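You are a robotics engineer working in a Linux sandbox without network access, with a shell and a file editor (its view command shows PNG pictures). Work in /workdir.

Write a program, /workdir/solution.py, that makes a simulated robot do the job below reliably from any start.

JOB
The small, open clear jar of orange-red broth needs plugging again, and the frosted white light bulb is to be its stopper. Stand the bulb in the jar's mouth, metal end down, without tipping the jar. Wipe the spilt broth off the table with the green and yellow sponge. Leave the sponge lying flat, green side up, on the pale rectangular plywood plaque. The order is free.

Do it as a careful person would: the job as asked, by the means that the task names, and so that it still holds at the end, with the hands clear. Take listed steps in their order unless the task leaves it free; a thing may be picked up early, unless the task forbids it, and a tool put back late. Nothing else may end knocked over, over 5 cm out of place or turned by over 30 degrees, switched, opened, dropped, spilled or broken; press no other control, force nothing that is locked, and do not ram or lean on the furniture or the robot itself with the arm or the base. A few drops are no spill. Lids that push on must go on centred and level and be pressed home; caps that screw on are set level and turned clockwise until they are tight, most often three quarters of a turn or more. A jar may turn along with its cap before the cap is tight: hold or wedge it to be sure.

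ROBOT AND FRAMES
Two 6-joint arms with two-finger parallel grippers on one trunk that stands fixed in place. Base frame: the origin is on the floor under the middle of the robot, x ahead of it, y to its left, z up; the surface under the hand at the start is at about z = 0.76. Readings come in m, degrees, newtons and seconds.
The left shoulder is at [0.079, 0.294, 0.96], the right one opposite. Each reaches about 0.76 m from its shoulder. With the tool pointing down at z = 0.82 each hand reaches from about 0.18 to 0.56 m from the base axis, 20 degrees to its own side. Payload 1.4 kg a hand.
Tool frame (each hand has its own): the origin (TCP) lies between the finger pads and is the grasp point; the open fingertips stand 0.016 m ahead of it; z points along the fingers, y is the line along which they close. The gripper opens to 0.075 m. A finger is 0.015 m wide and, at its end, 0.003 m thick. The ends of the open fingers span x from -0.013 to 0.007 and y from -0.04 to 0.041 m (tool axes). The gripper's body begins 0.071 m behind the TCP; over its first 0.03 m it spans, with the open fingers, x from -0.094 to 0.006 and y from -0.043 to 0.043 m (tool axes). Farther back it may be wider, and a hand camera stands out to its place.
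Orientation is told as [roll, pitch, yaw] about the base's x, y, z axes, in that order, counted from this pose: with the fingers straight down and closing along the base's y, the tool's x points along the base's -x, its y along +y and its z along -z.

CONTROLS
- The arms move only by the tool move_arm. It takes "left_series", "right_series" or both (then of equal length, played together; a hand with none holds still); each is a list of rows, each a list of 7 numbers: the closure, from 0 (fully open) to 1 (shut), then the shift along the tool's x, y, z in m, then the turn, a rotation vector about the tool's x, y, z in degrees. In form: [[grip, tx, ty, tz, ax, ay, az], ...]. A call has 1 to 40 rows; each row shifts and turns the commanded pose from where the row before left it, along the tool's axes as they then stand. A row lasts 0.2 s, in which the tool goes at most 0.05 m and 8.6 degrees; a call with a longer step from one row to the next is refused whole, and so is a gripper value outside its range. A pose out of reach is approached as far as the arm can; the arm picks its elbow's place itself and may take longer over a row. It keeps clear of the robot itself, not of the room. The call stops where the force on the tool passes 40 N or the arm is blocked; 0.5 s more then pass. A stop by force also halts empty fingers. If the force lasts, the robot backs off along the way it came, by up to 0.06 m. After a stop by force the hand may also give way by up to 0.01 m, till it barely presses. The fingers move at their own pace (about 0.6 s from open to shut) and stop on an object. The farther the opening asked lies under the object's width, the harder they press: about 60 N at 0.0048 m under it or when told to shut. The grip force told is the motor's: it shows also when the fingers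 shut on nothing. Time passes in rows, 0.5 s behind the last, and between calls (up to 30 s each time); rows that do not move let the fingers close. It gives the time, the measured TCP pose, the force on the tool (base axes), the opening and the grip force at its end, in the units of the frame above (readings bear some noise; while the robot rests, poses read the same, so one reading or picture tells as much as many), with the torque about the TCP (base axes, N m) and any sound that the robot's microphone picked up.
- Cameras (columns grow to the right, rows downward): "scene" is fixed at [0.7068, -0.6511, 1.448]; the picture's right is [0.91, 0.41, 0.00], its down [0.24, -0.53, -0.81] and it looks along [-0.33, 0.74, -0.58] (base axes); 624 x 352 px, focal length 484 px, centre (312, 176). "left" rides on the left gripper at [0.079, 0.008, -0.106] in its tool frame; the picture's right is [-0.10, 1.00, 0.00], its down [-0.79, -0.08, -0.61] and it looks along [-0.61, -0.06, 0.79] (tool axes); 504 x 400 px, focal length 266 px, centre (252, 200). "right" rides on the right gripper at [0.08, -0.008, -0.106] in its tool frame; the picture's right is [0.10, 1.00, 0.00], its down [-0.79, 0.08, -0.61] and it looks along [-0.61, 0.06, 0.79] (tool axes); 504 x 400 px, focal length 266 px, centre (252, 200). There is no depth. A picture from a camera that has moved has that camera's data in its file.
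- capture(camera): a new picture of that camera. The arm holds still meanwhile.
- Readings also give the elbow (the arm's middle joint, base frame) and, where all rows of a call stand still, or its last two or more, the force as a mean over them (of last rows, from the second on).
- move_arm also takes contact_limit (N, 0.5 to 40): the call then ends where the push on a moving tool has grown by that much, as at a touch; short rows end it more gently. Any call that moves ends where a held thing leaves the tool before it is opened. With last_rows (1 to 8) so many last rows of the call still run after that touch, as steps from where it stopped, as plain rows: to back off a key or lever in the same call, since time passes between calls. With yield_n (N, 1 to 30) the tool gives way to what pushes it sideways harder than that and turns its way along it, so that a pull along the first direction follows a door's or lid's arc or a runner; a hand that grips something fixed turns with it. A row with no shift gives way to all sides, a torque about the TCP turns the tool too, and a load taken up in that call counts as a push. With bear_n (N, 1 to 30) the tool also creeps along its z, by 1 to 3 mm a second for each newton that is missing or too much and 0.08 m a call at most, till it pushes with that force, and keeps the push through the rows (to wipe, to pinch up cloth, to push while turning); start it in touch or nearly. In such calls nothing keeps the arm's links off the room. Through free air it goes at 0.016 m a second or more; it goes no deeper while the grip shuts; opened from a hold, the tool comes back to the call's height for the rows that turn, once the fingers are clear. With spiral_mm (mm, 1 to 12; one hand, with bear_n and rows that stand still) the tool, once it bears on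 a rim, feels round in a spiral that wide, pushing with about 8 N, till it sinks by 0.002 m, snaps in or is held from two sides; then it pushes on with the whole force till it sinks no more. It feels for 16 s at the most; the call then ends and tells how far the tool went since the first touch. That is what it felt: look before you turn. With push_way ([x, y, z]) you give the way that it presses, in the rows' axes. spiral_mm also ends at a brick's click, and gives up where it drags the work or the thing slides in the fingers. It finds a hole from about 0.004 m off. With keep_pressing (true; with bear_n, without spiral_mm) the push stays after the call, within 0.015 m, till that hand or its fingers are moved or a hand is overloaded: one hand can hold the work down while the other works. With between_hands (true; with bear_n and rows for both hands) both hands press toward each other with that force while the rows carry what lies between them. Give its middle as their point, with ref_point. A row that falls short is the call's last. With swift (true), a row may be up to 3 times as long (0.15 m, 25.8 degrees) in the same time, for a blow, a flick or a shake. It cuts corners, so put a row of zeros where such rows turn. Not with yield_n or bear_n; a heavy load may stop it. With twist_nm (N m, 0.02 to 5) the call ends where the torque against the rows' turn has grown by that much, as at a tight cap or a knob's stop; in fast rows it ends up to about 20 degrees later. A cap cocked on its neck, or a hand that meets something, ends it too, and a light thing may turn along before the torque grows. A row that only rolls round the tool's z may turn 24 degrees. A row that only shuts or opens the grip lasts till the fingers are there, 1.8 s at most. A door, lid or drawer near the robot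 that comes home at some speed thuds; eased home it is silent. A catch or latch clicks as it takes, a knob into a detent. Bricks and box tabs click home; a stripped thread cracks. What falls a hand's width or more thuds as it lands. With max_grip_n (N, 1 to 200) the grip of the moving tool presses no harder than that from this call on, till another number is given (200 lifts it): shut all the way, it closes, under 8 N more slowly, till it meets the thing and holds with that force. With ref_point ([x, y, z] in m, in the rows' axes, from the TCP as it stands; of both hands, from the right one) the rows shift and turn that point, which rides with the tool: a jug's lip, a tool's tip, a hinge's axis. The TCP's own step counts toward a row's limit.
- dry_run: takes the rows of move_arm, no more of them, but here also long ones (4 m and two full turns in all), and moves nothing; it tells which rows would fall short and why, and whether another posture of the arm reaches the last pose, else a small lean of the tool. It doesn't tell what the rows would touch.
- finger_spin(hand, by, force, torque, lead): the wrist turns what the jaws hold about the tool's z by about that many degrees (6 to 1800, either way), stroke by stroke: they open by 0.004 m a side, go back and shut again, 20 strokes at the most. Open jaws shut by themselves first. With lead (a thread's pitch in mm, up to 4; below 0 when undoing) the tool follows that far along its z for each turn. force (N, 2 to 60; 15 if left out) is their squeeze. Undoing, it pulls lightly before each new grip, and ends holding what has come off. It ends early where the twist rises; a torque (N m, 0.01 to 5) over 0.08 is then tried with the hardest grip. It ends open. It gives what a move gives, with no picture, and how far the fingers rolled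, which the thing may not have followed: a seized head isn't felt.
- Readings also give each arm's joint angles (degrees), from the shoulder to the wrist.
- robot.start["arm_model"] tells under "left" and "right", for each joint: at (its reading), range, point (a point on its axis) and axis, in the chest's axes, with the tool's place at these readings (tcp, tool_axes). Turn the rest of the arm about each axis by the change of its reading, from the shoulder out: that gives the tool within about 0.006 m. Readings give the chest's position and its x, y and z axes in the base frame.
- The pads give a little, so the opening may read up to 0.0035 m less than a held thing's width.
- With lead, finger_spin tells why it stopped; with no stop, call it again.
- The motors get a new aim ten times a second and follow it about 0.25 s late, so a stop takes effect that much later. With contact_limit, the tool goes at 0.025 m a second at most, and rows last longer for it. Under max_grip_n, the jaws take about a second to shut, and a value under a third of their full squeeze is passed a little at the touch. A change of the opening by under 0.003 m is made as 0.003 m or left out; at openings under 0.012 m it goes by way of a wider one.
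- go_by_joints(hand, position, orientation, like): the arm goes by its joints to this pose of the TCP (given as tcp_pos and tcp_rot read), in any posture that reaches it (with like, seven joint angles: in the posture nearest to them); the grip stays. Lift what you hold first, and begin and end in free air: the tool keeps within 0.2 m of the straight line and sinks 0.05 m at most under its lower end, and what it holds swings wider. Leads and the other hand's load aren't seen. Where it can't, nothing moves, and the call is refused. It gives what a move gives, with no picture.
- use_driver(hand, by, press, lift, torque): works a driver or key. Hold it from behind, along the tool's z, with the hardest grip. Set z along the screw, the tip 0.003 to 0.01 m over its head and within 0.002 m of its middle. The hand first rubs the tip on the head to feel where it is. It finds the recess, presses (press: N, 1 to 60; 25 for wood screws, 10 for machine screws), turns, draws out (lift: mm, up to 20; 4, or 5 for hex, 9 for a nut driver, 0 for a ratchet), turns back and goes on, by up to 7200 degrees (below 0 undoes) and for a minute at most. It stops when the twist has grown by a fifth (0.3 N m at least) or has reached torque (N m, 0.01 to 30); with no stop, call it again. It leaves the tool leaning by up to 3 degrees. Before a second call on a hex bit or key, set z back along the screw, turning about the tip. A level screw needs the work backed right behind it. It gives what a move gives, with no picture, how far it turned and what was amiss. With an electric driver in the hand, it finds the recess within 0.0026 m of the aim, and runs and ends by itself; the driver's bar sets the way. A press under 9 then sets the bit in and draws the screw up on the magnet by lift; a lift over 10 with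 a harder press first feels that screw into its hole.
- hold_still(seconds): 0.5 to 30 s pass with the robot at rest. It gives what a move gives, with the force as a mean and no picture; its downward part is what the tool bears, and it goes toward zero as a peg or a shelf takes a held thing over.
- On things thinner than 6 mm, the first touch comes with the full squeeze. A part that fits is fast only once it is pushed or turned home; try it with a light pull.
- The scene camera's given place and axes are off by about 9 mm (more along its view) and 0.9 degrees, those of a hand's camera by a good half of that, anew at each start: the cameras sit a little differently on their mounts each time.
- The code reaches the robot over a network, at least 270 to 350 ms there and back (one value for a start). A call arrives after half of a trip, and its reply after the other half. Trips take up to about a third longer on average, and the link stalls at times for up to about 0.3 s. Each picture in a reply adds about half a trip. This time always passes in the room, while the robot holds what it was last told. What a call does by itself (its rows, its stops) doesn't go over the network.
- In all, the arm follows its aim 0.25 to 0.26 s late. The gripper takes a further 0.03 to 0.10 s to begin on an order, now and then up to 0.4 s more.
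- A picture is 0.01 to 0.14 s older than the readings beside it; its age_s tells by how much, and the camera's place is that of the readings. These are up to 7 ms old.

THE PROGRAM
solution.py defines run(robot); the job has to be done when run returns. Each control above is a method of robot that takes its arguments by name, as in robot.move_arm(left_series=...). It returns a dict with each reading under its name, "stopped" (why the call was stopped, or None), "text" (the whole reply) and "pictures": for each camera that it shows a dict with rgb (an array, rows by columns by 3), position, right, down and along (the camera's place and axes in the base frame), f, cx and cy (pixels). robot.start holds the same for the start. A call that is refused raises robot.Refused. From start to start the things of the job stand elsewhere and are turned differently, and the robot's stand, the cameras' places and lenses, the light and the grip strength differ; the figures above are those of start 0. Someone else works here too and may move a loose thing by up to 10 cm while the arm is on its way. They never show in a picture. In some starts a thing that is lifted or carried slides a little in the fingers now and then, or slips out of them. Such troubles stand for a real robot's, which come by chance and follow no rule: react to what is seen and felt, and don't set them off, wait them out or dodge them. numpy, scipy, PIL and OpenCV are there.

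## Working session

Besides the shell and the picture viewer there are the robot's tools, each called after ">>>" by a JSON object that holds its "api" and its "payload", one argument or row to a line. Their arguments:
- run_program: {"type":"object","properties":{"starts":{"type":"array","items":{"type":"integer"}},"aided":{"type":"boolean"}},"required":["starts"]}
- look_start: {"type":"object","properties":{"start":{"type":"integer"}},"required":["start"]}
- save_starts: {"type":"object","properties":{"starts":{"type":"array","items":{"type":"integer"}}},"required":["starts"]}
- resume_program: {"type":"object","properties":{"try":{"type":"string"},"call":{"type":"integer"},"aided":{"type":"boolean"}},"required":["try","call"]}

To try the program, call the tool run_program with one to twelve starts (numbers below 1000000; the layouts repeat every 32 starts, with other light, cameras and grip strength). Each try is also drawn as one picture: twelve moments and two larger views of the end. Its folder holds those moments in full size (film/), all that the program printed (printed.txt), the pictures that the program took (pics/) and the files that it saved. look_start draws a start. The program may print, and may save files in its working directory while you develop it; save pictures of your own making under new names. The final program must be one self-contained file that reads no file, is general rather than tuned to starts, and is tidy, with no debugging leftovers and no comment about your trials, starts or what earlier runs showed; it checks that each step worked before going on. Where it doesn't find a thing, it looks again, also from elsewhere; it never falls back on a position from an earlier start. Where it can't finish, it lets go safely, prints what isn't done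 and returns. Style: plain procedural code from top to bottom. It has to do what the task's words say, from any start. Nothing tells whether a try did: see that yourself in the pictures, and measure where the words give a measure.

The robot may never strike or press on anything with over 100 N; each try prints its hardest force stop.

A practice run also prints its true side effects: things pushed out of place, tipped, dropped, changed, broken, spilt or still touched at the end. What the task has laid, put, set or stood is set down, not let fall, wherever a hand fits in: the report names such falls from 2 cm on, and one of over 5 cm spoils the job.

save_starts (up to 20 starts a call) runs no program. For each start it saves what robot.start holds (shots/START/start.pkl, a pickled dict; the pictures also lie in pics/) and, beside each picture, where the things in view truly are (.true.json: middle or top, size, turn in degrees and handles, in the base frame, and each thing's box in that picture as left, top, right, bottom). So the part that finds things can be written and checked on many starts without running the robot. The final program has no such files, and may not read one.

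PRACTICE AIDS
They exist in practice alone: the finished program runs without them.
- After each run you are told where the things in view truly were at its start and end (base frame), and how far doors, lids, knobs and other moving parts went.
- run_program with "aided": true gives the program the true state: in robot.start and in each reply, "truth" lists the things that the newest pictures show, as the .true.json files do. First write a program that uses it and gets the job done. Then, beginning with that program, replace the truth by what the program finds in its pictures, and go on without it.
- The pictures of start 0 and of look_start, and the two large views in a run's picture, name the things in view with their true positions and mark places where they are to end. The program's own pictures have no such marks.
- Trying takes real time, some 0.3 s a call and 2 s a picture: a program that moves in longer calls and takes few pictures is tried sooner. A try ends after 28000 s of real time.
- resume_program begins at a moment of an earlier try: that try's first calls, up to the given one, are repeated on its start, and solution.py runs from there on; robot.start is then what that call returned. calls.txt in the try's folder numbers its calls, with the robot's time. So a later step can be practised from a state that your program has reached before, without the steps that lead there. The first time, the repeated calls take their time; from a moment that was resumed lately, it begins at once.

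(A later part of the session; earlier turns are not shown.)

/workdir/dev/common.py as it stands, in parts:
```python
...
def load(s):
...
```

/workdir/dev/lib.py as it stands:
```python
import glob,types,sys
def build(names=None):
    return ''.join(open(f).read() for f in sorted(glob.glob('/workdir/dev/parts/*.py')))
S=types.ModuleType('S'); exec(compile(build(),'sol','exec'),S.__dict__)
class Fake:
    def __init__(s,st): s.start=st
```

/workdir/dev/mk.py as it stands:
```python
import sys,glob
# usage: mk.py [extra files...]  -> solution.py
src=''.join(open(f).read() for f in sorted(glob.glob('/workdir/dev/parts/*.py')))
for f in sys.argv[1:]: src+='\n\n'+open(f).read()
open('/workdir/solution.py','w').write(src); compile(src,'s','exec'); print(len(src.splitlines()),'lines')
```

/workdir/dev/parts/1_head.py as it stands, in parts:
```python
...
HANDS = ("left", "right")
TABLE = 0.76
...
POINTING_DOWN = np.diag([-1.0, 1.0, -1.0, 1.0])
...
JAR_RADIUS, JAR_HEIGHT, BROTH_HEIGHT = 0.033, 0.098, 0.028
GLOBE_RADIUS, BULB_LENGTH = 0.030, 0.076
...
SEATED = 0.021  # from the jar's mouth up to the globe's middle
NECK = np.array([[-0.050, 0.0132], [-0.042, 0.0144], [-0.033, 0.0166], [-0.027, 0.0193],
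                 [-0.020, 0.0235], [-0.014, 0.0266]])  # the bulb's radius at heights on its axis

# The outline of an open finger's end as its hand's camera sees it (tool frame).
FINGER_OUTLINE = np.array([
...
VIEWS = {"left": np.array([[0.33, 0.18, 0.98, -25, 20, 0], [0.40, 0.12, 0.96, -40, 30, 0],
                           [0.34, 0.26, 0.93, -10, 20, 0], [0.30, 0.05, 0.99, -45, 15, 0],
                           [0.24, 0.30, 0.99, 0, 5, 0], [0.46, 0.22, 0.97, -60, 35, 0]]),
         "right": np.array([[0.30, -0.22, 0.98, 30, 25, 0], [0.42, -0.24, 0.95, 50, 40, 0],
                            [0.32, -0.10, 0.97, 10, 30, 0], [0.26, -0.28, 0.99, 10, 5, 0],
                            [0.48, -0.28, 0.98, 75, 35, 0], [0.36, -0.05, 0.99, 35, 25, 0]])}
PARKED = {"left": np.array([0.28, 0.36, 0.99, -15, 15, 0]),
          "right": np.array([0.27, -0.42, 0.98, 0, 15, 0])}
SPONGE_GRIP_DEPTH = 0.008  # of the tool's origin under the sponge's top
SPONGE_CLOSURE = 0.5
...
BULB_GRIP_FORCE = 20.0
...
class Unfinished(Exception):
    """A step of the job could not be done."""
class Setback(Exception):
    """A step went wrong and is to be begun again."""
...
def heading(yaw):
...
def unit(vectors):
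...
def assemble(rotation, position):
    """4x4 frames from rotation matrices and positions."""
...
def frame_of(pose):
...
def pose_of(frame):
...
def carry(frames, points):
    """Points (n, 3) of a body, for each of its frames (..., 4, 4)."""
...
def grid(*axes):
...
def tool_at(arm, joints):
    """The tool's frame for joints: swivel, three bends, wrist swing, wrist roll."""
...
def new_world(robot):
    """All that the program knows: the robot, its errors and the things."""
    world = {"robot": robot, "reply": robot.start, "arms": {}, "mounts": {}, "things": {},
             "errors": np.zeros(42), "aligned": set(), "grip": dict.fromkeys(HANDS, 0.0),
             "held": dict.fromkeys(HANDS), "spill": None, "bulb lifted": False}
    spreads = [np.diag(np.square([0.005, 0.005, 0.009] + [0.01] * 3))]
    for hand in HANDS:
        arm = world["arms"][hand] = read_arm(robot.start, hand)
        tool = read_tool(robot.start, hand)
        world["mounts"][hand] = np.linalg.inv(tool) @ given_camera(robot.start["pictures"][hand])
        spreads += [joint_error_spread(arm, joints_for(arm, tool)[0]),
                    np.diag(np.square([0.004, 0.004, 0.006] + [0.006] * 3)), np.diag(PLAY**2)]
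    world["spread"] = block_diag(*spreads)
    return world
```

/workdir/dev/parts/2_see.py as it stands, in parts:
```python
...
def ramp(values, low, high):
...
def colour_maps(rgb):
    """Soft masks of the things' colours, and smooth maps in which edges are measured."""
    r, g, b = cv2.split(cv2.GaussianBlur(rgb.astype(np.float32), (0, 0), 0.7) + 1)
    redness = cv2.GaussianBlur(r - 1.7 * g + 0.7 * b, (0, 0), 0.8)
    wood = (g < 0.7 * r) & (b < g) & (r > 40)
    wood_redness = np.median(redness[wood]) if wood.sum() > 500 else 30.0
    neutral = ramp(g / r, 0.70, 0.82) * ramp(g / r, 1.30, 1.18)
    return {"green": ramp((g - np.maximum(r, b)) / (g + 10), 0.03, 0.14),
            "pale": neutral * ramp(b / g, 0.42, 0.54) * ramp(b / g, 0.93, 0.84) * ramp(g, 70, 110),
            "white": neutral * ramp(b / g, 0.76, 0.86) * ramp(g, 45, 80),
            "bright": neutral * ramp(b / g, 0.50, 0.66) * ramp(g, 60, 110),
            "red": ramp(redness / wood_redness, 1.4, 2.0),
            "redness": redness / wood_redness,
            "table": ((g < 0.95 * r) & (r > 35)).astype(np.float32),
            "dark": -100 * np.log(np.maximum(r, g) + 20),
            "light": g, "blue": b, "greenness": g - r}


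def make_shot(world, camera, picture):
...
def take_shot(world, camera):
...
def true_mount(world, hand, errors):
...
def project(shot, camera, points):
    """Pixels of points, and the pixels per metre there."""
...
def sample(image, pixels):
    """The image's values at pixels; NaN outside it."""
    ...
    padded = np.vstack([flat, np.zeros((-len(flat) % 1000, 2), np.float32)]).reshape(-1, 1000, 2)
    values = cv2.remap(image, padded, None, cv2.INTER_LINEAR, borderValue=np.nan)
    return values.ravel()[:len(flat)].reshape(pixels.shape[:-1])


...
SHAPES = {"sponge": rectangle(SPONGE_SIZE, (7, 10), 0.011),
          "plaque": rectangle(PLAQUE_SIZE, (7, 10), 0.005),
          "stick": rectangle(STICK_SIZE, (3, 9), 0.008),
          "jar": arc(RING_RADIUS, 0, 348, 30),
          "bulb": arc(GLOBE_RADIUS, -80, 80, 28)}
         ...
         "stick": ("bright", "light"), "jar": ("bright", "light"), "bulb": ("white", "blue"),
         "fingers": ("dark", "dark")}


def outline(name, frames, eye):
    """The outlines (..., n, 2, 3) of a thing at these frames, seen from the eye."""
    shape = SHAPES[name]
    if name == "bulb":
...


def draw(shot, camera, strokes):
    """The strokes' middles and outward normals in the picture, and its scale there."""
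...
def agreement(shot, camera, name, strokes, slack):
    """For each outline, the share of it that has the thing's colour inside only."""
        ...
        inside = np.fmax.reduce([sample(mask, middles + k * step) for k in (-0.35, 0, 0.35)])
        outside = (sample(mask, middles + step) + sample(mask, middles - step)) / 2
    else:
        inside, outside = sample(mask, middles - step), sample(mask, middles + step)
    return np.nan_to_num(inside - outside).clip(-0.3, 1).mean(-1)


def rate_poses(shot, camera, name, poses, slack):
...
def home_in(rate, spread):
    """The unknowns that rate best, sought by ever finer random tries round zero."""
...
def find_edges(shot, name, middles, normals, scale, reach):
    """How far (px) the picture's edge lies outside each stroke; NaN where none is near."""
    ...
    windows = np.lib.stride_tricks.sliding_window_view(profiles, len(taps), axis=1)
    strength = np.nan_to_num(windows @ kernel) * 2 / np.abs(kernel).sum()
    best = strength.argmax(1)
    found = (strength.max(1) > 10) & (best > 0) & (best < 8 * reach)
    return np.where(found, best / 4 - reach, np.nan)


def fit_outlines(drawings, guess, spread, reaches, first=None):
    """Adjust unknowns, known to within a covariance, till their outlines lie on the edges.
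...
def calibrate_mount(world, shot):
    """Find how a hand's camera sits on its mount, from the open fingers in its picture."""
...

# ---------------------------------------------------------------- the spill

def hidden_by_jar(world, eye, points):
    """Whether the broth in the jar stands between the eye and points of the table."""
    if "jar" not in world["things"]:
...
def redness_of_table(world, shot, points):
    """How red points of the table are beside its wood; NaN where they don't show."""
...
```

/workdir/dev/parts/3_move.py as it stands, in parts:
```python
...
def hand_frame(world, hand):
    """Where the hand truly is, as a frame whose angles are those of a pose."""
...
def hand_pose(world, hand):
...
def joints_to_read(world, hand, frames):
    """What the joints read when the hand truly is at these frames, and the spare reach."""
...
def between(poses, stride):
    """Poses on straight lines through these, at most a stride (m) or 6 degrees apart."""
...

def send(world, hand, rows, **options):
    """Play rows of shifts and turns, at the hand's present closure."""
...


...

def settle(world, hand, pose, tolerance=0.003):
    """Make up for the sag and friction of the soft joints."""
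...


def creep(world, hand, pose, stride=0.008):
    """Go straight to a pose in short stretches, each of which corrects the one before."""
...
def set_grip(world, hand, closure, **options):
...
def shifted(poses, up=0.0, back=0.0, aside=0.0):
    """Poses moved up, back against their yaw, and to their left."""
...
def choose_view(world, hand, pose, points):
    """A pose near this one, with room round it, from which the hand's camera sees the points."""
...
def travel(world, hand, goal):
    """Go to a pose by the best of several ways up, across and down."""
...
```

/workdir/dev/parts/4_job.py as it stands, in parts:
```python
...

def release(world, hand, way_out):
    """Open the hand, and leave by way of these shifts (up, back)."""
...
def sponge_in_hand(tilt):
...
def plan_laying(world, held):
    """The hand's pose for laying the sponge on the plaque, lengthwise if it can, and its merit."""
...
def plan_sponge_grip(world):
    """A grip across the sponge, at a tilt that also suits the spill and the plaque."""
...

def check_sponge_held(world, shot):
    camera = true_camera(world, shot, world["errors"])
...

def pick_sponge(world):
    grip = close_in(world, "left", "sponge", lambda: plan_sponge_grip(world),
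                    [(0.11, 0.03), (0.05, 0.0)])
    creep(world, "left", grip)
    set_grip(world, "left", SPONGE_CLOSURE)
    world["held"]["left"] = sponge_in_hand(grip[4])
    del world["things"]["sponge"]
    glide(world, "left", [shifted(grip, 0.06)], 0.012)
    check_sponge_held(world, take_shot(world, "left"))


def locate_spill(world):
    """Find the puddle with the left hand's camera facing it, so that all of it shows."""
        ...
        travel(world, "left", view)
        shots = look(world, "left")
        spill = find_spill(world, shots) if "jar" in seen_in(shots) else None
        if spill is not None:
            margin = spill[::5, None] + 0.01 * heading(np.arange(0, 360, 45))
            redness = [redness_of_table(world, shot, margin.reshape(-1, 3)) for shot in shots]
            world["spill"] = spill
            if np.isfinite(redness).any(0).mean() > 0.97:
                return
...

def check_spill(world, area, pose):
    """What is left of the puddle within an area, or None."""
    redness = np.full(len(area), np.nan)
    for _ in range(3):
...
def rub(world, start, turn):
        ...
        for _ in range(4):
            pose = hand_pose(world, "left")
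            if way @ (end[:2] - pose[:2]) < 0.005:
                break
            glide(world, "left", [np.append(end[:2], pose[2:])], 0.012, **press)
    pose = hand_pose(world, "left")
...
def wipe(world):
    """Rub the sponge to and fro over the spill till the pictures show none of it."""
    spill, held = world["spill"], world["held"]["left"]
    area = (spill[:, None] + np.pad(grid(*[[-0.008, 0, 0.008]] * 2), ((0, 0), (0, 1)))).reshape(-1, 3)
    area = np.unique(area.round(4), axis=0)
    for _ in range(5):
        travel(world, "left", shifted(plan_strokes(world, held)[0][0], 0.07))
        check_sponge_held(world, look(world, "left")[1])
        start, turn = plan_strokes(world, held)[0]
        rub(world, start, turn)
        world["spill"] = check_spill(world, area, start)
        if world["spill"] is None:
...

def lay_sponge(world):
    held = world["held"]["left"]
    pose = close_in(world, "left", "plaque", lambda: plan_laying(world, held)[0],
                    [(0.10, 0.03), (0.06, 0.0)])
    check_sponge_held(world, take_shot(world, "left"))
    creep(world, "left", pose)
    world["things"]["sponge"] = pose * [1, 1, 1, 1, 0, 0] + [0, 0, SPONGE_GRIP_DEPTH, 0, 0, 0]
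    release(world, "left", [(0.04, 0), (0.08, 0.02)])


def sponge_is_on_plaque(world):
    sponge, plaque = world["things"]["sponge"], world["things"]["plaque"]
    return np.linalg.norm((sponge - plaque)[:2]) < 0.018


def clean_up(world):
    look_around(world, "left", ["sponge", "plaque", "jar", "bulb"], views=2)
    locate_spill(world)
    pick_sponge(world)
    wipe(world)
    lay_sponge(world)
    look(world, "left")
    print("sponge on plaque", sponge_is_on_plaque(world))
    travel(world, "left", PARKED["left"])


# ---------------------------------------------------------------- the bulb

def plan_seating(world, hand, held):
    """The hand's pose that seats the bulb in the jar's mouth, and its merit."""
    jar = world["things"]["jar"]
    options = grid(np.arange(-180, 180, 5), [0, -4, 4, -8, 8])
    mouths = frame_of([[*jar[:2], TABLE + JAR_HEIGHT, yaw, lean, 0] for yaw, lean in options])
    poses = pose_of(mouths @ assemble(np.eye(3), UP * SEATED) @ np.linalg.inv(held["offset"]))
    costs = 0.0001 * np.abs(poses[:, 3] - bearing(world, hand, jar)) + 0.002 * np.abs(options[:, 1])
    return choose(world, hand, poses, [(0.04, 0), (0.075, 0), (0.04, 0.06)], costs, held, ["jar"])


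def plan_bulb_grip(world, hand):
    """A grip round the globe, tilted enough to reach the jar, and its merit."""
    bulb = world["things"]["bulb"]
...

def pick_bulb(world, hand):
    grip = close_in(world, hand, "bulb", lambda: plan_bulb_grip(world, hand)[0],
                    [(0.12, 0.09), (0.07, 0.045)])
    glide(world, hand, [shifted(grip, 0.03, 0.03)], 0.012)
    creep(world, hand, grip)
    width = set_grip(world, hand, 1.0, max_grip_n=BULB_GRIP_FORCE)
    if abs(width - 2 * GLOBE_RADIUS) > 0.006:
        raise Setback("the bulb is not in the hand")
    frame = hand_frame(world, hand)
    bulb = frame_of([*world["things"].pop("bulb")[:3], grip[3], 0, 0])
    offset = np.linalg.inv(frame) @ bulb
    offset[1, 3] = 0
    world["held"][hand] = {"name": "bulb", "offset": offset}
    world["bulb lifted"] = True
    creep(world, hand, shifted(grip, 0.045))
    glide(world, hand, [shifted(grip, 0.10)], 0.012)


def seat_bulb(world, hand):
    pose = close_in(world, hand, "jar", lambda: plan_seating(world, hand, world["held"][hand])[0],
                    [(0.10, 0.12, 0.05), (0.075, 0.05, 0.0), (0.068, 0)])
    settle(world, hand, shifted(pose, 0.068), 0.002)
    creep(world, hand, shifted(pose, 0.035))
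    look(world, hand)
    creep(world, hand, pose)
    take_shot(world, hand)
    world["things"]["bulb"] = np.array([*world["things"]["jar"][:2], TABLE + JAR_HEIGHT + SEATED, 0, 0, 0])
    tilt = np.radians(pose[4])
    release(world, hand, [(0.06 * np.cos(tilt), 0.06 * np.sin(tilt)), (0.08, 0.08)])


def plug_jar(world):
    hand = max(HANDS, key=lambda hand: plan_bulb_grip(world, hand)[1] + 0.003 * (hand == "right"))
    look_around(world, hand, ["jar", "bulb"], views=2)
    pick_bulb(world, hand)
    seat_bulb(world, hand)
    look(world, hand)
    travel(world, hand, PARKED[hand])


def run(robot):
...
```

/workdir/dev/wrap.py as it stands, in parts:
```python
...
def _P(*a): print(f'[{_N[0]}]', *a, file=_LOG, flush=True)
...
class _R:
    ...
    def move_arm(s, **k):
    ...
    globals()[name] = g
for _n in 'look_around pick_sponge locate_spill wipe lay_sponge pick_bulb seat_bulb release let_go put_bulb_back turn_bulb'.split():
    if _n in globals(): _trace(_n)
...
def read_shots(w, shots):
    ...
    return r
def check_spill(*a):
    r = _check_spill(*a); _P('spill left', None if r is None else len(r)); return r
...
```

```bash
cd /workdir/dev; python - <<'EOF'
p='parts/2_see.py'; s=open(p).read()
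s=s.replace('''    r, g, b = cv2.split(cv2.GaussianBlur(rgb.astype(np.float32), (0, 0), 0.7) + 1)
''','''    smooth = cv2.GaussianBlur(rgb.astype(np.float32), (0, 0), 0.7) + 1
    r, g, b = cv2.split(smooth)
''')
s=s.replace('''            "light": g, "blue": b, "greenness": g - r}''','''            "grey": ramp((b + 8) / (r + 8), 0.55, 0.72),
            "light": g, "blue": b, "greenness": g - r, "colour": smooth}''')
s=s.replace('''    values = cv2.remap(image, padded, None, cv2.INTER_LINEAR, borderValue=np.nan)
    return values.ravel()[:len(flat)].reshape(pixels.shape[:-1])''','''    values = cv2.remap(image, padded, None, cv2.INTER_LINEAR, borderValue=[np.nan] * 3)
    return values.reshape(-1, *image.shape[2:])[:len(flat)].reshape(pixels.shape[:-1] + image.shape[2:])''')
s=s.replace('''         "fingers": ("dark", "dark")}''','''         "whole bulb": ("grey", "colour"), "fingers": ("dark", "dark")}''')
s=s.replace('''def outline(name, frames, eye):
    """The outlines (..., n, 2, 3) of a thing at these frames, seen from the eye."""
''','''def neck_outline(frames, eye):
    """The two sides of a bulb's neck, and the line where its metal end begins."""
    toward, up = (eye - frames[..., :3, 3])[..., None, :], frames[..., None, :3, 2]
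    side = unit(np.cross(toward, up))
    front = np.cross(up, side)
    height, radius = NECK.T[..., None]
    flare = np.gradient(NECK[:, 1], NECK[:, 0])[:, None]
    cosine = ((radius + flare * (np.sum(toward * up, -1, keepdims=True) - height))
              / np.sum(toward * front, -1, keepdims=True)).clip(-1, 1)
    parts = []
    for sign in (1, -1):
        outward = cosine * front + sign * np.sqrt(1 - cosine**2) * side
        parts.append((height * up + radius * outward, -sign * (up + flare * outward)))
    cosine, sine, _ = heading(np.linspace(-45, 45, 6)).T[..., None]
    parts.append((METAL_BEGINS * up + radius[0] * (cosine * front + sine * side),
                  sine * front - cosine * side))
    strokes = [np.stack([middles - 0.0005 * ways, middles + 0.0005 * ways], -2) for middles, ways in parts]
    return np.concatenate(strokes, -3) + frames[..., None, None, :3, 3]


def outline(name, frames, eye):
    """The outlines (..., n, 2, 3) of a thing at these frames, seen from the eye."""
    if name == "whole bulb":
        return np.concatenate([outline("bulb", frames, eye), neck_outline(frames, eye)], -3)
''')
s=s.replace('''        outside = (sample(mask, middles + step) + sample(mask, middles - step)) / 2
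    else:''','''        outside = (sample(mask, middles + step) + sample(mask, middles - step)) / 2
    elif name == "whole bulb":
        colour = shot["maps"]["colour"]
        change = np.linalg.norm(sample(colour, middles - step) - sample(colour, middles + step), axis=-1)
        inside, outside = sample(mask, middles - step) * ramp(change, 10, 60), 0
    else:''')
s=s.replace('''    strength = np.nan_to_num(windows @ kernel) * 2 / np.abs(kernel).sum()
''','''    strength = np.nan_to_num(windows @ kernel) * 2 / np.abs(kernel).sum()
    if strength.ndim == 3:
        strength = np.linalg.norm(strength, axis=2)
''')
s=s.replace('''

# ---------------------------------------------------------------- the spill
''','''

def fit_held_bulb(world, shot):
    """How the bulb lies in the hand that took this picture, and the share of it that was met."""
    hand = shot["camera"]
    camera = POINTING_DOWN @ true_mount(world, hand, world["errors"])
    offset = world["held"][hand]["offset"]

    def offsets(slides):
        turns = Rotation.from_rotvec(slides[..., 3:]).as_matrix()
        return assemble(turns @ offset[:3, :3], offset[:3, 3] + slides[..., :3])

    def strokes(slides):
        return outline("whole bulb", offsets(slides), camera[:3, 3])

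    spread = np.array([0.006, 0.001, 0.006, 0.05, 0.15, 0.05])
    found = home_in(lambda slides, slack: agreement(
        shot, camera, "whole bulb", strokes(slides), slack / 2), spread)
    fits = [fit_outlines(lambda slide: [(shot, "whole bulb", draw(shot, camera, strokes(slide)))],
                         np.zeros(6), np.diag(spread**2), (5, 4, 3, 2, 2), first)
            for first in (np.zeros(6), found)]
    slide, _, (share,) = max(fits, key=lambda fit: fit[2][0])
    return offsets(slide), share


# ---------------------------------------------------------------- the spill
''')
open(p,'w').write(s)
p='parts/1_head.py'; s=open(p).read()
a=s.index('NECK = np.array'); b=s.index('# The outline of an open finger')
s=s[:a]+'''METAL_BEGINS = -0.0515  # on the bulb's axis, along which NECK gives its radius
NECK = np.array([[-0.048, 0.0134], [-0.044, 0.0140], [-0.040, 0.0148], [-0.036, 0.0158],
                 [-0.032, 0.0170], [-0.028, 0.0188], [-0.024, 0.0212], [-0.020, 0.0235]])

'''+s[b:]
open(p,'w').write(s)
EOF
cat >> common.py <<'EOF'
class Run:
    def __init__(s,d):
        s.d='/workdir/runs/'+d; s.R=pickle.load(open(s.d+'/rec.pkl','rb')); s.files=[f for f in sorted(glob.glob(s.d+'/pics/*.png')) if not os.path.basename(f).startswith('000_')]
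    def pic(s,c,n): return pic(s.d+f'/pics/000_{c}.png') if n<0 else pic(s.files[n])
    def look(s,S,i):
        import copy
        n,w,sh,T=s.R['looks'][i]; w=copy.deepcopy(w); shots=[]
        for c,k in sh:
            p=s.pic(c,k); x=S.make_shot(w,c,p); x['rgb']=p['rgb']; shots.append(x)
        return n,w,shots,T
    def at(s,S,n): return s.look(S,[l[0] for l in s.R['looks']].index(n))
def dots(im,m,col=(0,255,255),k=1):
    for u in m: cv2.circle(im,tuple(int(x) for x in np.clip(u*k+(k-1)/2+.5,-99,9999)),1,col,-1)
EOF
cat > t14.py <<'EOF'
from common import *
from lib import *
import sys,time
ims=[]
for d in sys.argv[1:]:
    r=Run(d)
    for i,l in enumerate(r.R['looks']):
        if not any(v and v['name']=='bulb' for v in l[1]['held'].values()): continue
        n,w,shots,T=r.look(S,i); sh=shots[-1]; h=sh['camera']
        if h=='scene': continue
        t0=time.time(); off,share=S.fit_held_bulb(w,sh); F=S.hand_frame(w,h)@off
        g=np.array([w['things']['jar'][0]-T['jar'][0],w['things']['jar'][1]-T['jar'][1],0])
        print(d,n,'share %.2f'%share,(off[:3,3]*1e3).round(1),'tilt',S.pose_of(F)[4:].round(1),'true',T['bulb'][4],'true-est',((T['bulb'][:3]+g-F[:3,3]+F[:3,2]*.023)*1e3).round(0),'%.1f'%(time.time()-t0))
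        cam=S.POINTING_DOWN@S.true_mount(w,h,w['errors']); im=sh['rgb'][...,::-1].copy(); dots(im,S.draw(sh,cam,S.outline('whole bulb',off,cam[:3,3]))[0]); ims.append(im[:320,110:390])
while len(ims)%5: ims.append(ims[0]*0)
cv2.imwrite('m0.png',np.vstack([np.hstack(ims[i:i+5]) for i in range(0,min(15,len(ims)),5)]))
EOF
python t14.py 008_start1 008_start3
```

```text
008_start1 82 share 0.72 [ 0.6  0.  -2.6] tilt [ 0.1 -0.2] true 1.0 true-est [-2. -0. -0.] 0.2
008_start1 86 share 0.76 [ 0.6  0.  -2.5] tilt [-0.2  0.7] true 0.0 true-est [-2. -0. -1.] 0.2
008_start1 89 share 0.72 [ 0.4 -0.  -2.3] tilt [ 5.2 -0.3] true 0.0 true-est [-3. -4. -1.] 0.2
008_start1 98 share 0.76 [ 0.4  0.1 -2.3] tilt [ 5.6 -0.4] true 1.0 true-est [-3. -5. -2.] 0.2
008_start3 85 share 0.74 [-1.2  0.1 -1.6] tilt [ 3.6 -0.1] true 1.0 true-est [-2. -6. -2.] 0.2
008_start3 89 share 0.74 [-1.1  0.2 -1.7] tilt [ 3.2 -0.1] true 0.0 true-est [-4. -1.  1.] 0.2
008_start3 92 share 0.74 [-1.1  0.2 -1.6] tilt [3.5 1.1] true 0.0 true-est [-3. -2.  2.] 0.2
008_start3 96 share 0.74 [-1.3  0.2 -1.6] tilt [ 4.3 -0.4] true 0.0 true-est [-3. -2.  3.] 0.2
```

View /workdir/dev/m0.png

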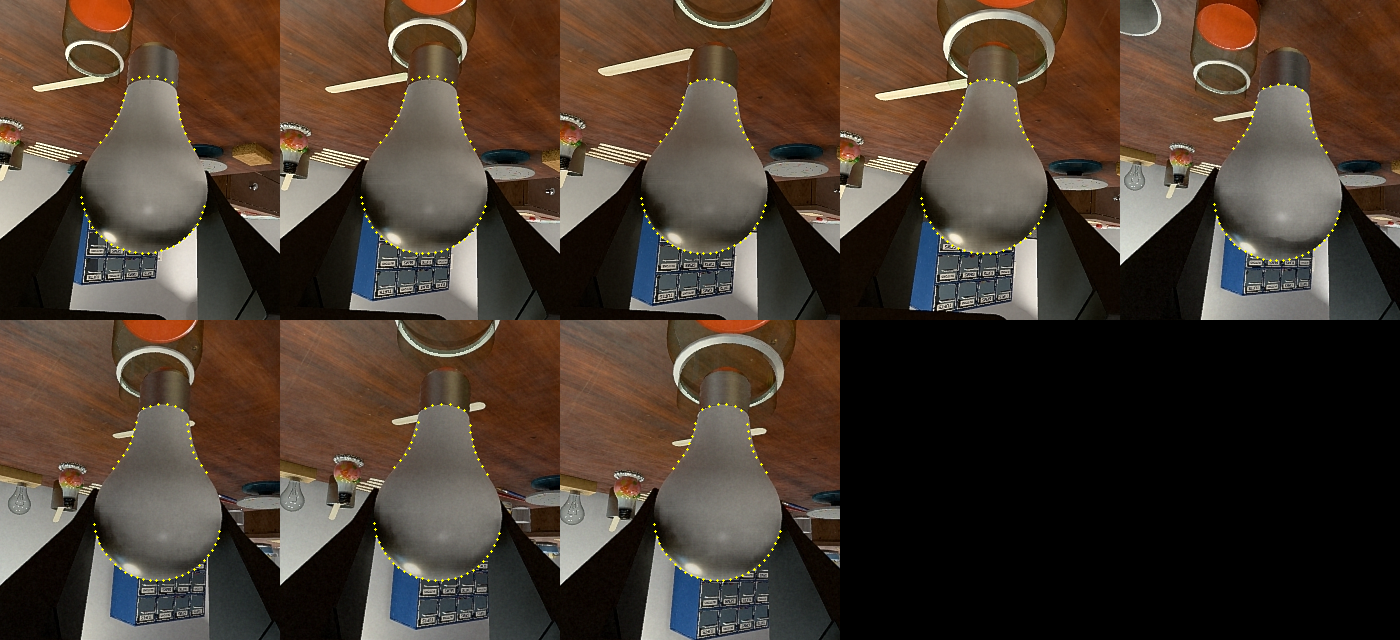

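```bash
cd /workdir/dev; cat > t15.py <<'EOF'
from common import *
from lib import *
import sys
for d in sys.argv[1:]:
    r=Run(d)
    for i,l in enumerate(r.R['looks']):
        if not any(v and v['name']=='bulb' for v in l[1]['held'].values()): continue
        n,w,shots,T=r.look(S,i); sh=shots[-1]; h=sh['camera']
        if h=='scene': continue
        off,share=S.fit_held_bulb(w,sh); H=S.hand_frame(w,h); off[:3,:3]=H[:3,:3].T
        cam=S.POINTING_DOWN@S.true_mount(w,h,w['errors'])
        D=S.draw(sh,cam,S.outline('whole bulb',off,cam[:3,3])); g=S.find_edges(sh,'whole bulb',*D,5)/D[2][:,0]*1e3
        print(T['bulb'][4],'globe',np.nanmedian(g[:28]).round(1),'neck',((g[28:36]+g[36:44])/2).round(1),'junction',g[44:].round(1))
EOF
python t15.py 008_start1 008_start3
```

```text
1.0 globe 0.0 neck [-0.1 -0.1  0.  -0.1  0.2  0.1 -0.1 -0.2] junction [-1.4 -1.4 -1.6 -1.4 -1.5 -1.5]
0.0 globe 0.0 neck [-0.1 -0.   0.1  0.1  0.2  0.1 -0.1 -0.1] junction [-1.5 -1.5 -1.5 -1.5 -1.3 -1.1]
0.0 globe 0.0 neck [-0.2 -0.1 -0.1 -0.1  0.2 -0.  -0.2 -0.2] junction [-1.7 -1.7 -1.7 -1.7 -1.5 -1.3]
1.0 globe 0.0 neck [-0.2 -0.1 -0.1 -0.2  0.1  0.  -0.2 -0.3] junction [-1.8 -1.9 -1.9 -1.8 -1.7 -1.5]
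1.0 globe 0.0 neck [-0.   0.1  0.1 -0.   0.4  0.2 -0.2 -0.2] junction [-1.1 -1.3 -1.3 -1.3 -1.3 -1.2]
0.0 globe 0.0 neck [ 1.1  0.1 -0.   0.1  0.4  0.1 -0.1 -0.2] junction [-1.1 -1.3 -1.  -1.2 -1.3 -1.1]
0.0 globe -0.1 neck [-0.1  0.   0.1 -0.1  0.4  0.1 -0.2 -0.2] junction [-1.1 -1.4 -1.1 -1.4 -1.4 -1.3]
0.0 globe 0.0 neck [-0.1 -0.1  0.  -0.1  1.3  0.1 -0.2 -0.5] junction [-1.2 -1.6 -1.3 -1.6 -1.6 -1.5]
```

```bash
cd /workdir/dev; python - <<'EOF'
p='parts/1_head.py'; s=open(p).read()
s=s.replace('METAL_BEGINS = -0.0515','METAL_BEGINS = -0.050').replace('[-0.032, 0.0170]','[-0.032, 0.0172]').replace('[-0.024, 0.0212], [-0.020, 0.0235]','[-0.024, 0.0210], [-0.020, 0.0233]').replace('[-0.048, 0.0134]','[-0.047, 0.0135]')
s=s.replace('"spill": None, "bulb lifted": False}','"spill": None, "wet area": None,\n             "bulb lifted": False}')
open(p,'w').write(s)

p='parts/3_move.py'; s=open(p).read()
a=s.index('def send('); b=s.index('def settle(')
s=s[:a]+'''def feels_held(world, hand):
    """Whether the fingers' width and force fit the thing that the hand should hold."""
    width, force = (world["reply"][hand + key] for key in ("_gripper_width", "_finger_force"))
    if world["held"][hand]["name"] == "bulb":
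        return width > 0.02 and force > 4
    return force > 1.5


def send(world, hand, rows, **options):
    """Play rows of shifts and turns at the hand's present closure; says if all were played."""
    rows = [[world["grip"][hand], *map(float, row)] for row in rows]
    for first in range(0, len(rows), 40):
        world["reply"] = world["robot"].move_arm(
            **{hand + "_series": rows[first:first + 40]}, **options)
        stopped = world["reply"]["stopped"]
        if stopped and "left the tool" not in stopped:
            raise Setback(stopped)
        if world["held"][hand] and not feels_held(world, hand):
            raise Setback(f"the {world['held'][hand]['name']} slipped out of the hand")
        if stopped:
            return False
    return True


def glide(world, hand, poses, stride=0.03, **options):
    """Move the hand through poses.  A soft thing that eases in the grip only delays it."""
    path = between([hand_pose(world, hand), *poses], stride)
    for _ in range(4):
        tools = tool_at(world["arms"][hand], joints_to_read(world, hand, frame_of(path))[0])
        steps = np.linalg.inv(tools[:-1]) @ tools[1:]
        turns = Rotation.from_matrix(steps[:, :3, :3]).as_rotvec(degrees=True)
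        if send(world, hand, [*np.hstack([steps[:, :3, 3], turns]), np.zeros(6)], **options):
            return
        pose = hand_pose(world, hand)
        reached = np.linalg.norm((path - pose) * [1, 1, 1, 0.002, 0.002, 0.002], axis=1).argmin()
        path = between([pose, *path[min(reached + 1, len(path) - 1):]], stride)
    raise Setback("the hand keeps being stopped")


'''+s[b:]
open(p,'w').write(s)

p='parts/4_job.py'; s=open(p).read()
a=s.index('def look('); b=s.index('def release(')
s=s[:a]+'''def check_grip(world, shot):
    """Make sure that the hand which took this picture holds its thing, and see how."""
    hand = shot["camera"]
    held = world["held"][hand]
    if held["name"] == "bulb":
        offset, share = fit_held_bulb(world, shot)
        if share < 0.45:
            raise Setback("the bulb does not show in the hand")
        held["offset"] = offset
    else:
        camera = POINTING_DOWN @ true_mount(world, hand, world["errors"])
        top = carry(held["offset"], grid(np.linspace(-0.03, 0.01, 9), np.linspace(-0.012, 0.012, 5), [0]))
        if np.nan_to_num(sample(shot["maps"]["green"], project(shot, camera, top)[0])).mean() < 0.5:
            raise Setback("the sponge does not show in the hand")


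def look(world, hand):
    """Look with the scene camera and a hand's; returns the shots."""
    shots = [take_shot(world, "scene"), take_shot(world, hand)]
    read_shots(world, shots)
    if world["held"][hand]:
        check_grip(world, shots[1])
    return shots


def seen_in(shots):
    return set().union(*[shot["shows"] for shot in shots])


def look_around(world, hand, names):
    """Look from place to place till the hand is calibrated and these things have been seen."""
    missing, least = set(names), 1 if hand in world["aligned"] else 2
    for count, view in enumerate(VIEWS[hand], 1):
        travel(world, hand, view)
        missing -= seen_in(look(world, hand))
        if count >= least and hand in world["aligned"] and not missing:
            return
    raise Unfinished(f"could not find the {' or '.join(missing) or 'way of the camera'}")


def close_in(world, hand, name, plan, views):
    """Near a thing by way of ever closer views; returns the pose at which to work on it.

    plan() gives that pose, and each of views(pose) the pose for a look.
    """
    work, stage = plan(), 0
    for _ in range(12):
        view = views[stage](work)
        travel(world, hand, view)
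        settle(world, hand, view, 0.008)
        seen = name in seen_in(look(world, hand))
        if not seen:
            look_around(world, hand, [name])
        before, work = work, plan()
        change = np.abs(work - before)
        if not seen or change[:3].max() > 0.04:
            stage = 0
        elif change[:3].max() < 0.012 and change[3:].max() < 11:
            stage += 1
        if stage == len(views):
            return work
    raise Unfinished(f"could not get at the {name}")


'''+s[b:]
a=s.index('def check_sponge_held('); b=s.index('def locate_spill(')
s=s[:a]+'''def pick_sponge(world):
    grip = close_in(world, "left", "sponge", lambda: plan_sponge_grip(world),
                    [lambda pose: shifted(pose, 0.11, 0.03), lambda pose: shifted(pose, 0.05)])
    creep(world, "left", grip)
    set_grip(world, "left", SPONGE_CLOSURE)
    world["held"]["left"] = sponge_in_hand(grip[4])
    del world["things"]["sponge"]
    creep(world, "left", shifted(grip, 0.04))
    check_grip(world, take_shot(world, "left"))


'''+s[b:]
s=s.replace('''        shots = look(world, "left")
        check_sponge_held(world, shots[1])
        for shot in shots:''','''        for shot in look(world, "left"):''')
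s=s.replace('''        check_sponge_held(world, look(world, "left")[1])
''','''        look(world, "left")
''')
s=s.replace('''    pose = hand_pose(world, "left")
    glide(world, "left", [pose + np.pad(np.append(-0.015 * way, 0.05), (0, 3))], 0.012)
    settle(world, "left", shifted(start, 0.05), 0.008)
''','''    creep(world, "left", shifted(start, 0.045))
''')
s=s.replace('''    spill, held = world["spill"], world["held"]["left"]
    area = (spill[:, None] + np.pad(grid(*[[-0.008, 0, 0.008]] * 2), ((0, 0), (0, 1)))).reshape(-1, 3)
    area = np.unique(area.round(4), axis=0)
''','''    held = world["held"]["left"]
''').replace('check_spill(world, area, start)','check_spill(world, start)')
s=s.replace('''def check_spill(world, area, pose):
    """What is left of the puddle within an area, or None."""
''','''def check_spill(world, pose):
    """What is left of the puddle, or None, seen from near this pose."""
    area = world["wet area"]
''')
s=s.replace('''            margin = spill[::5, None] + 0.01 * heading(np.arange(0, 360, 45))
            redness = [redness_of_table(world, shot, margin.reshape(-1, 3)) for shot in shots]
            world["spill"] = spill
''','''            area = spill[:, None] + grid(*[[-0.008, 0, 0.008]] * 2, [0])
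            world["spill"], world["wet area"] = spill, np.unique(area.reshape(-1, 3).round(4), axis=0)
            redness = [redness_of_table(world, shot, world["wet area"]) for shot in shots]
''')
a=s.index('def lay_sponge('); b=s.index('# ---------------------------------------------------------------- the bulb')
s=s[:a]+'''def lay_sponge(world):
    held = world["held"]["left"]

    def beside(pose):
        plaque = carry(frame_of(world["things"]["plaque"]), SHAPES["plaque"][:, 0])
        return choose_view(world, "left", pose, plaque)

    pose = close_in(world, "left", "plaque", lambda: plan_laying(world, held)[0], [beside])
    travel(world, "left", shifted(pose, 0.05))
    look(world, "left")
    if np.linalg.norm((world["things"]["plaque"] - pose)[:2]) > 0.01:
        raise Setback("the plaque has been moved")
    creep(world, "left", pose)
    world["things"]["sponge"] = pose * [1, 1, 1, 1, 0, 0] + [0, 0, SPONGE_GRIP_DEPTH, 0, 0, 0]
    release(world, "left", [(0.04, 0), (0.08, 0.02)])


def sponge_is_on_plaque(world):
    sponge, plaque = world["things"]["sponge"], world["things"]["plaque"]
    return np.linalg.norm((sponge - plaque)[:2]) < 0.018


def clean_up(world):
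    """Wipe up the spill and lay the sponge on the plaque."""
    if not world["held"]["left"]:
        look_around(world, "left", {"sponge"} | {"plaque", "jar", "bulb"} - set(world["things"]))
        if world["wet area"] is None:
            locate_spill(world)
        pick_sponge(world)
    if world["spill"] is not None:
        wipe(world)
    lay_sponge(world)
    if "sponge" not in seen_in(look(world, "left")):
        look_around(world, "left", ["sponge"])
    if not sponge_is_on_plaque(world):
        raise Setback("the sponge is not on the plaque")
    travel(world, "left", PARKED["left"])


'''+s[b:]
a=s.index('def pick_bulb(')
s=s[:a]+'''def pick_bulb(world, hand):
    grip = close_in(world, hand, "bulb", lambda: plan_bulb_grip(world, hand)[0],
                    [lambda pose: shifted(pose, 0.12, 0.09), lambda pose: shifted(pose, 0.07, 0.045)])
    glide(world, hand, [shifted(grip, 0.03, 0.03)], 0.012)
    creep(world, hand, grip)
    width = set_grip(world, hand, 1.0, max_grip_n=BULB_GRIP_FORCE)
    if abs(width - 2 * GLOBE_RADIUS) > 0.006:
        raise Setback("the bulb is not in the hand")
    bulb = frame_of([*world["things"].pop("bulb")[:3], grip[3], 0, 0])
    offset = np.linalg.inv(hand_frame(world, hand)) @ bulb
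    offset[1, 3] = 0
    world["held"][hand] = {"name": "bulb", "offset": offset}
    world["bulb lifted"] = True
    creep(world, hand, shifted(grip, 0.045))
    glide(world, hand, [shifted(grip, 0.09)], 0.012)
    check_grip(world, take_shot(world, hand))


def seat_bulb(world, hand):
    def plan():
        return plan_seating(world, hand, world["held"][hand])[0]

    def beside(pose):
        ring = carry(frame_of(world["things"]["jar"]), SHAPES["jar"][:, 0])
        return choose_view(world, hand, pose, ring)

    pose = close_in(world, hand, "jar", plan, [beside])
    travel(world, hand, shifted(pose, 0.07))
    for height in (0.07, 0.04):
        creep(world, hand, shifted(pose, height))
        look(world, hand)
        before, pose = pose, plan()
        if np.abs(pose - before)[:3].max() > 0.008 or np.abs(pose - before)[3:].max() > 6:
            raise Setback("the bulb is out of line with the jar")
        settle(world, hand, shifted(pose, height), 0.002)
    creep(world, hand, pose)
    world["things"]["bulb"] = np.array([*world["things"]["jar"][:2], TABLE + JAR_HEIGHT + SEATED, 0, 0, 0])
    tilt = np.radians(pose[4])
    release(world, hand, [(0.06 * np.cos(tilt), 0.06 * np.sin(tilt)), (0.08, 0.08)])


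def bulb_is_in_jar(world):
    return np.linalg.norm((world["things"]["bulb"] - world["things"]["jar"])[:2]) < 0.008


def plug_jar(world):
    """Stand the bulb in the jar's mouth."""
    hand = next((hand for hand in HANDS if world["held"][hand]), None)
    if hand is None:
        if "bulb" not in world["things"]:
            look_around(world, "right", ["bulb"])
        hand = max(HANDS, key=lambda hand: plan_bulb_grip(world, hand)[1] + 0.01 * (hand == "right"))
        look_around(world, hand, ["jar", "bulb"])
        pick_bulb(world, hand)
    seat_bulb(world, hand)
    if not {"bulb", "jar"} <= seen_in(look(world, hand)):
        look_around(world, hand, ["bulb", "jar"])
    if not bulb_is_in_jar(world):
        raise Setback("the bulb is not in the jar")
    travel(world, hand, PARKED[hand])


# ---------------------------------------------------------------- the job

def recover(world):
    """Open the hands that hold nothing, and lift both clear of the things."""
    for hand in HANDS:
        if world["held"][hand] and not feels_held(world, hand):
            world["held"][hand] = None
        if not world["held"][hand] and world["grip"][hand]:
            set_grip(world, hand, 0.0)
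        pose = hand_pose(world, hand)
        if pose[2] < 0.95:
            glide(world, hand, [shifted(pose, min(0.08, 0.96 - pose[2]))], 0.01)


def run(robot):
    world = new_world(robot)
    for hand in HANDS:
        calibrate_mount(world, make_shot(world, hand, robot.start["pictures"][hand]))
    read_shots(world, [make_shot(world, "scene", robot.start["pictures"]["scene"])])
    for step in (clean_up, plug_jar):
        try:
            for _ in range(4):
                try:
                    step(world)
                    break
                except Setback as trouble:
                    print(trouble)
                    recover(world)
        except (Unfinished, Setback) as trouble:
            print(trouble)
            return
'''
open(p,'w').write(s)
p='wrap.py'; s=open(p).read()
s=s.replace("let_go put_bulb_back","recover clean_up plug_jar let_go put_bulb_back")
s=s.replace("def check_spill(*a):","""_fit_held_bulb = fit_held_bulb
def fit_held_bulb(w, s):
    o, share = _fit_held_bulb(w, s); _P('   bulbfit %.2f' % share, (o[:3, 3]*1e3).round(1), pose_of(hand_frame(w, s['camera']) @ o)[4:].round(0), 'true tilt', _T['bulb'][4] if 'bulb' in _T else None); return o, share
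def check_spill(*a):""")
open(p,'w').write(s)
EOF
cd ..; python dev/mk.py dev/wrap.py
```

```text
1319 lines
```

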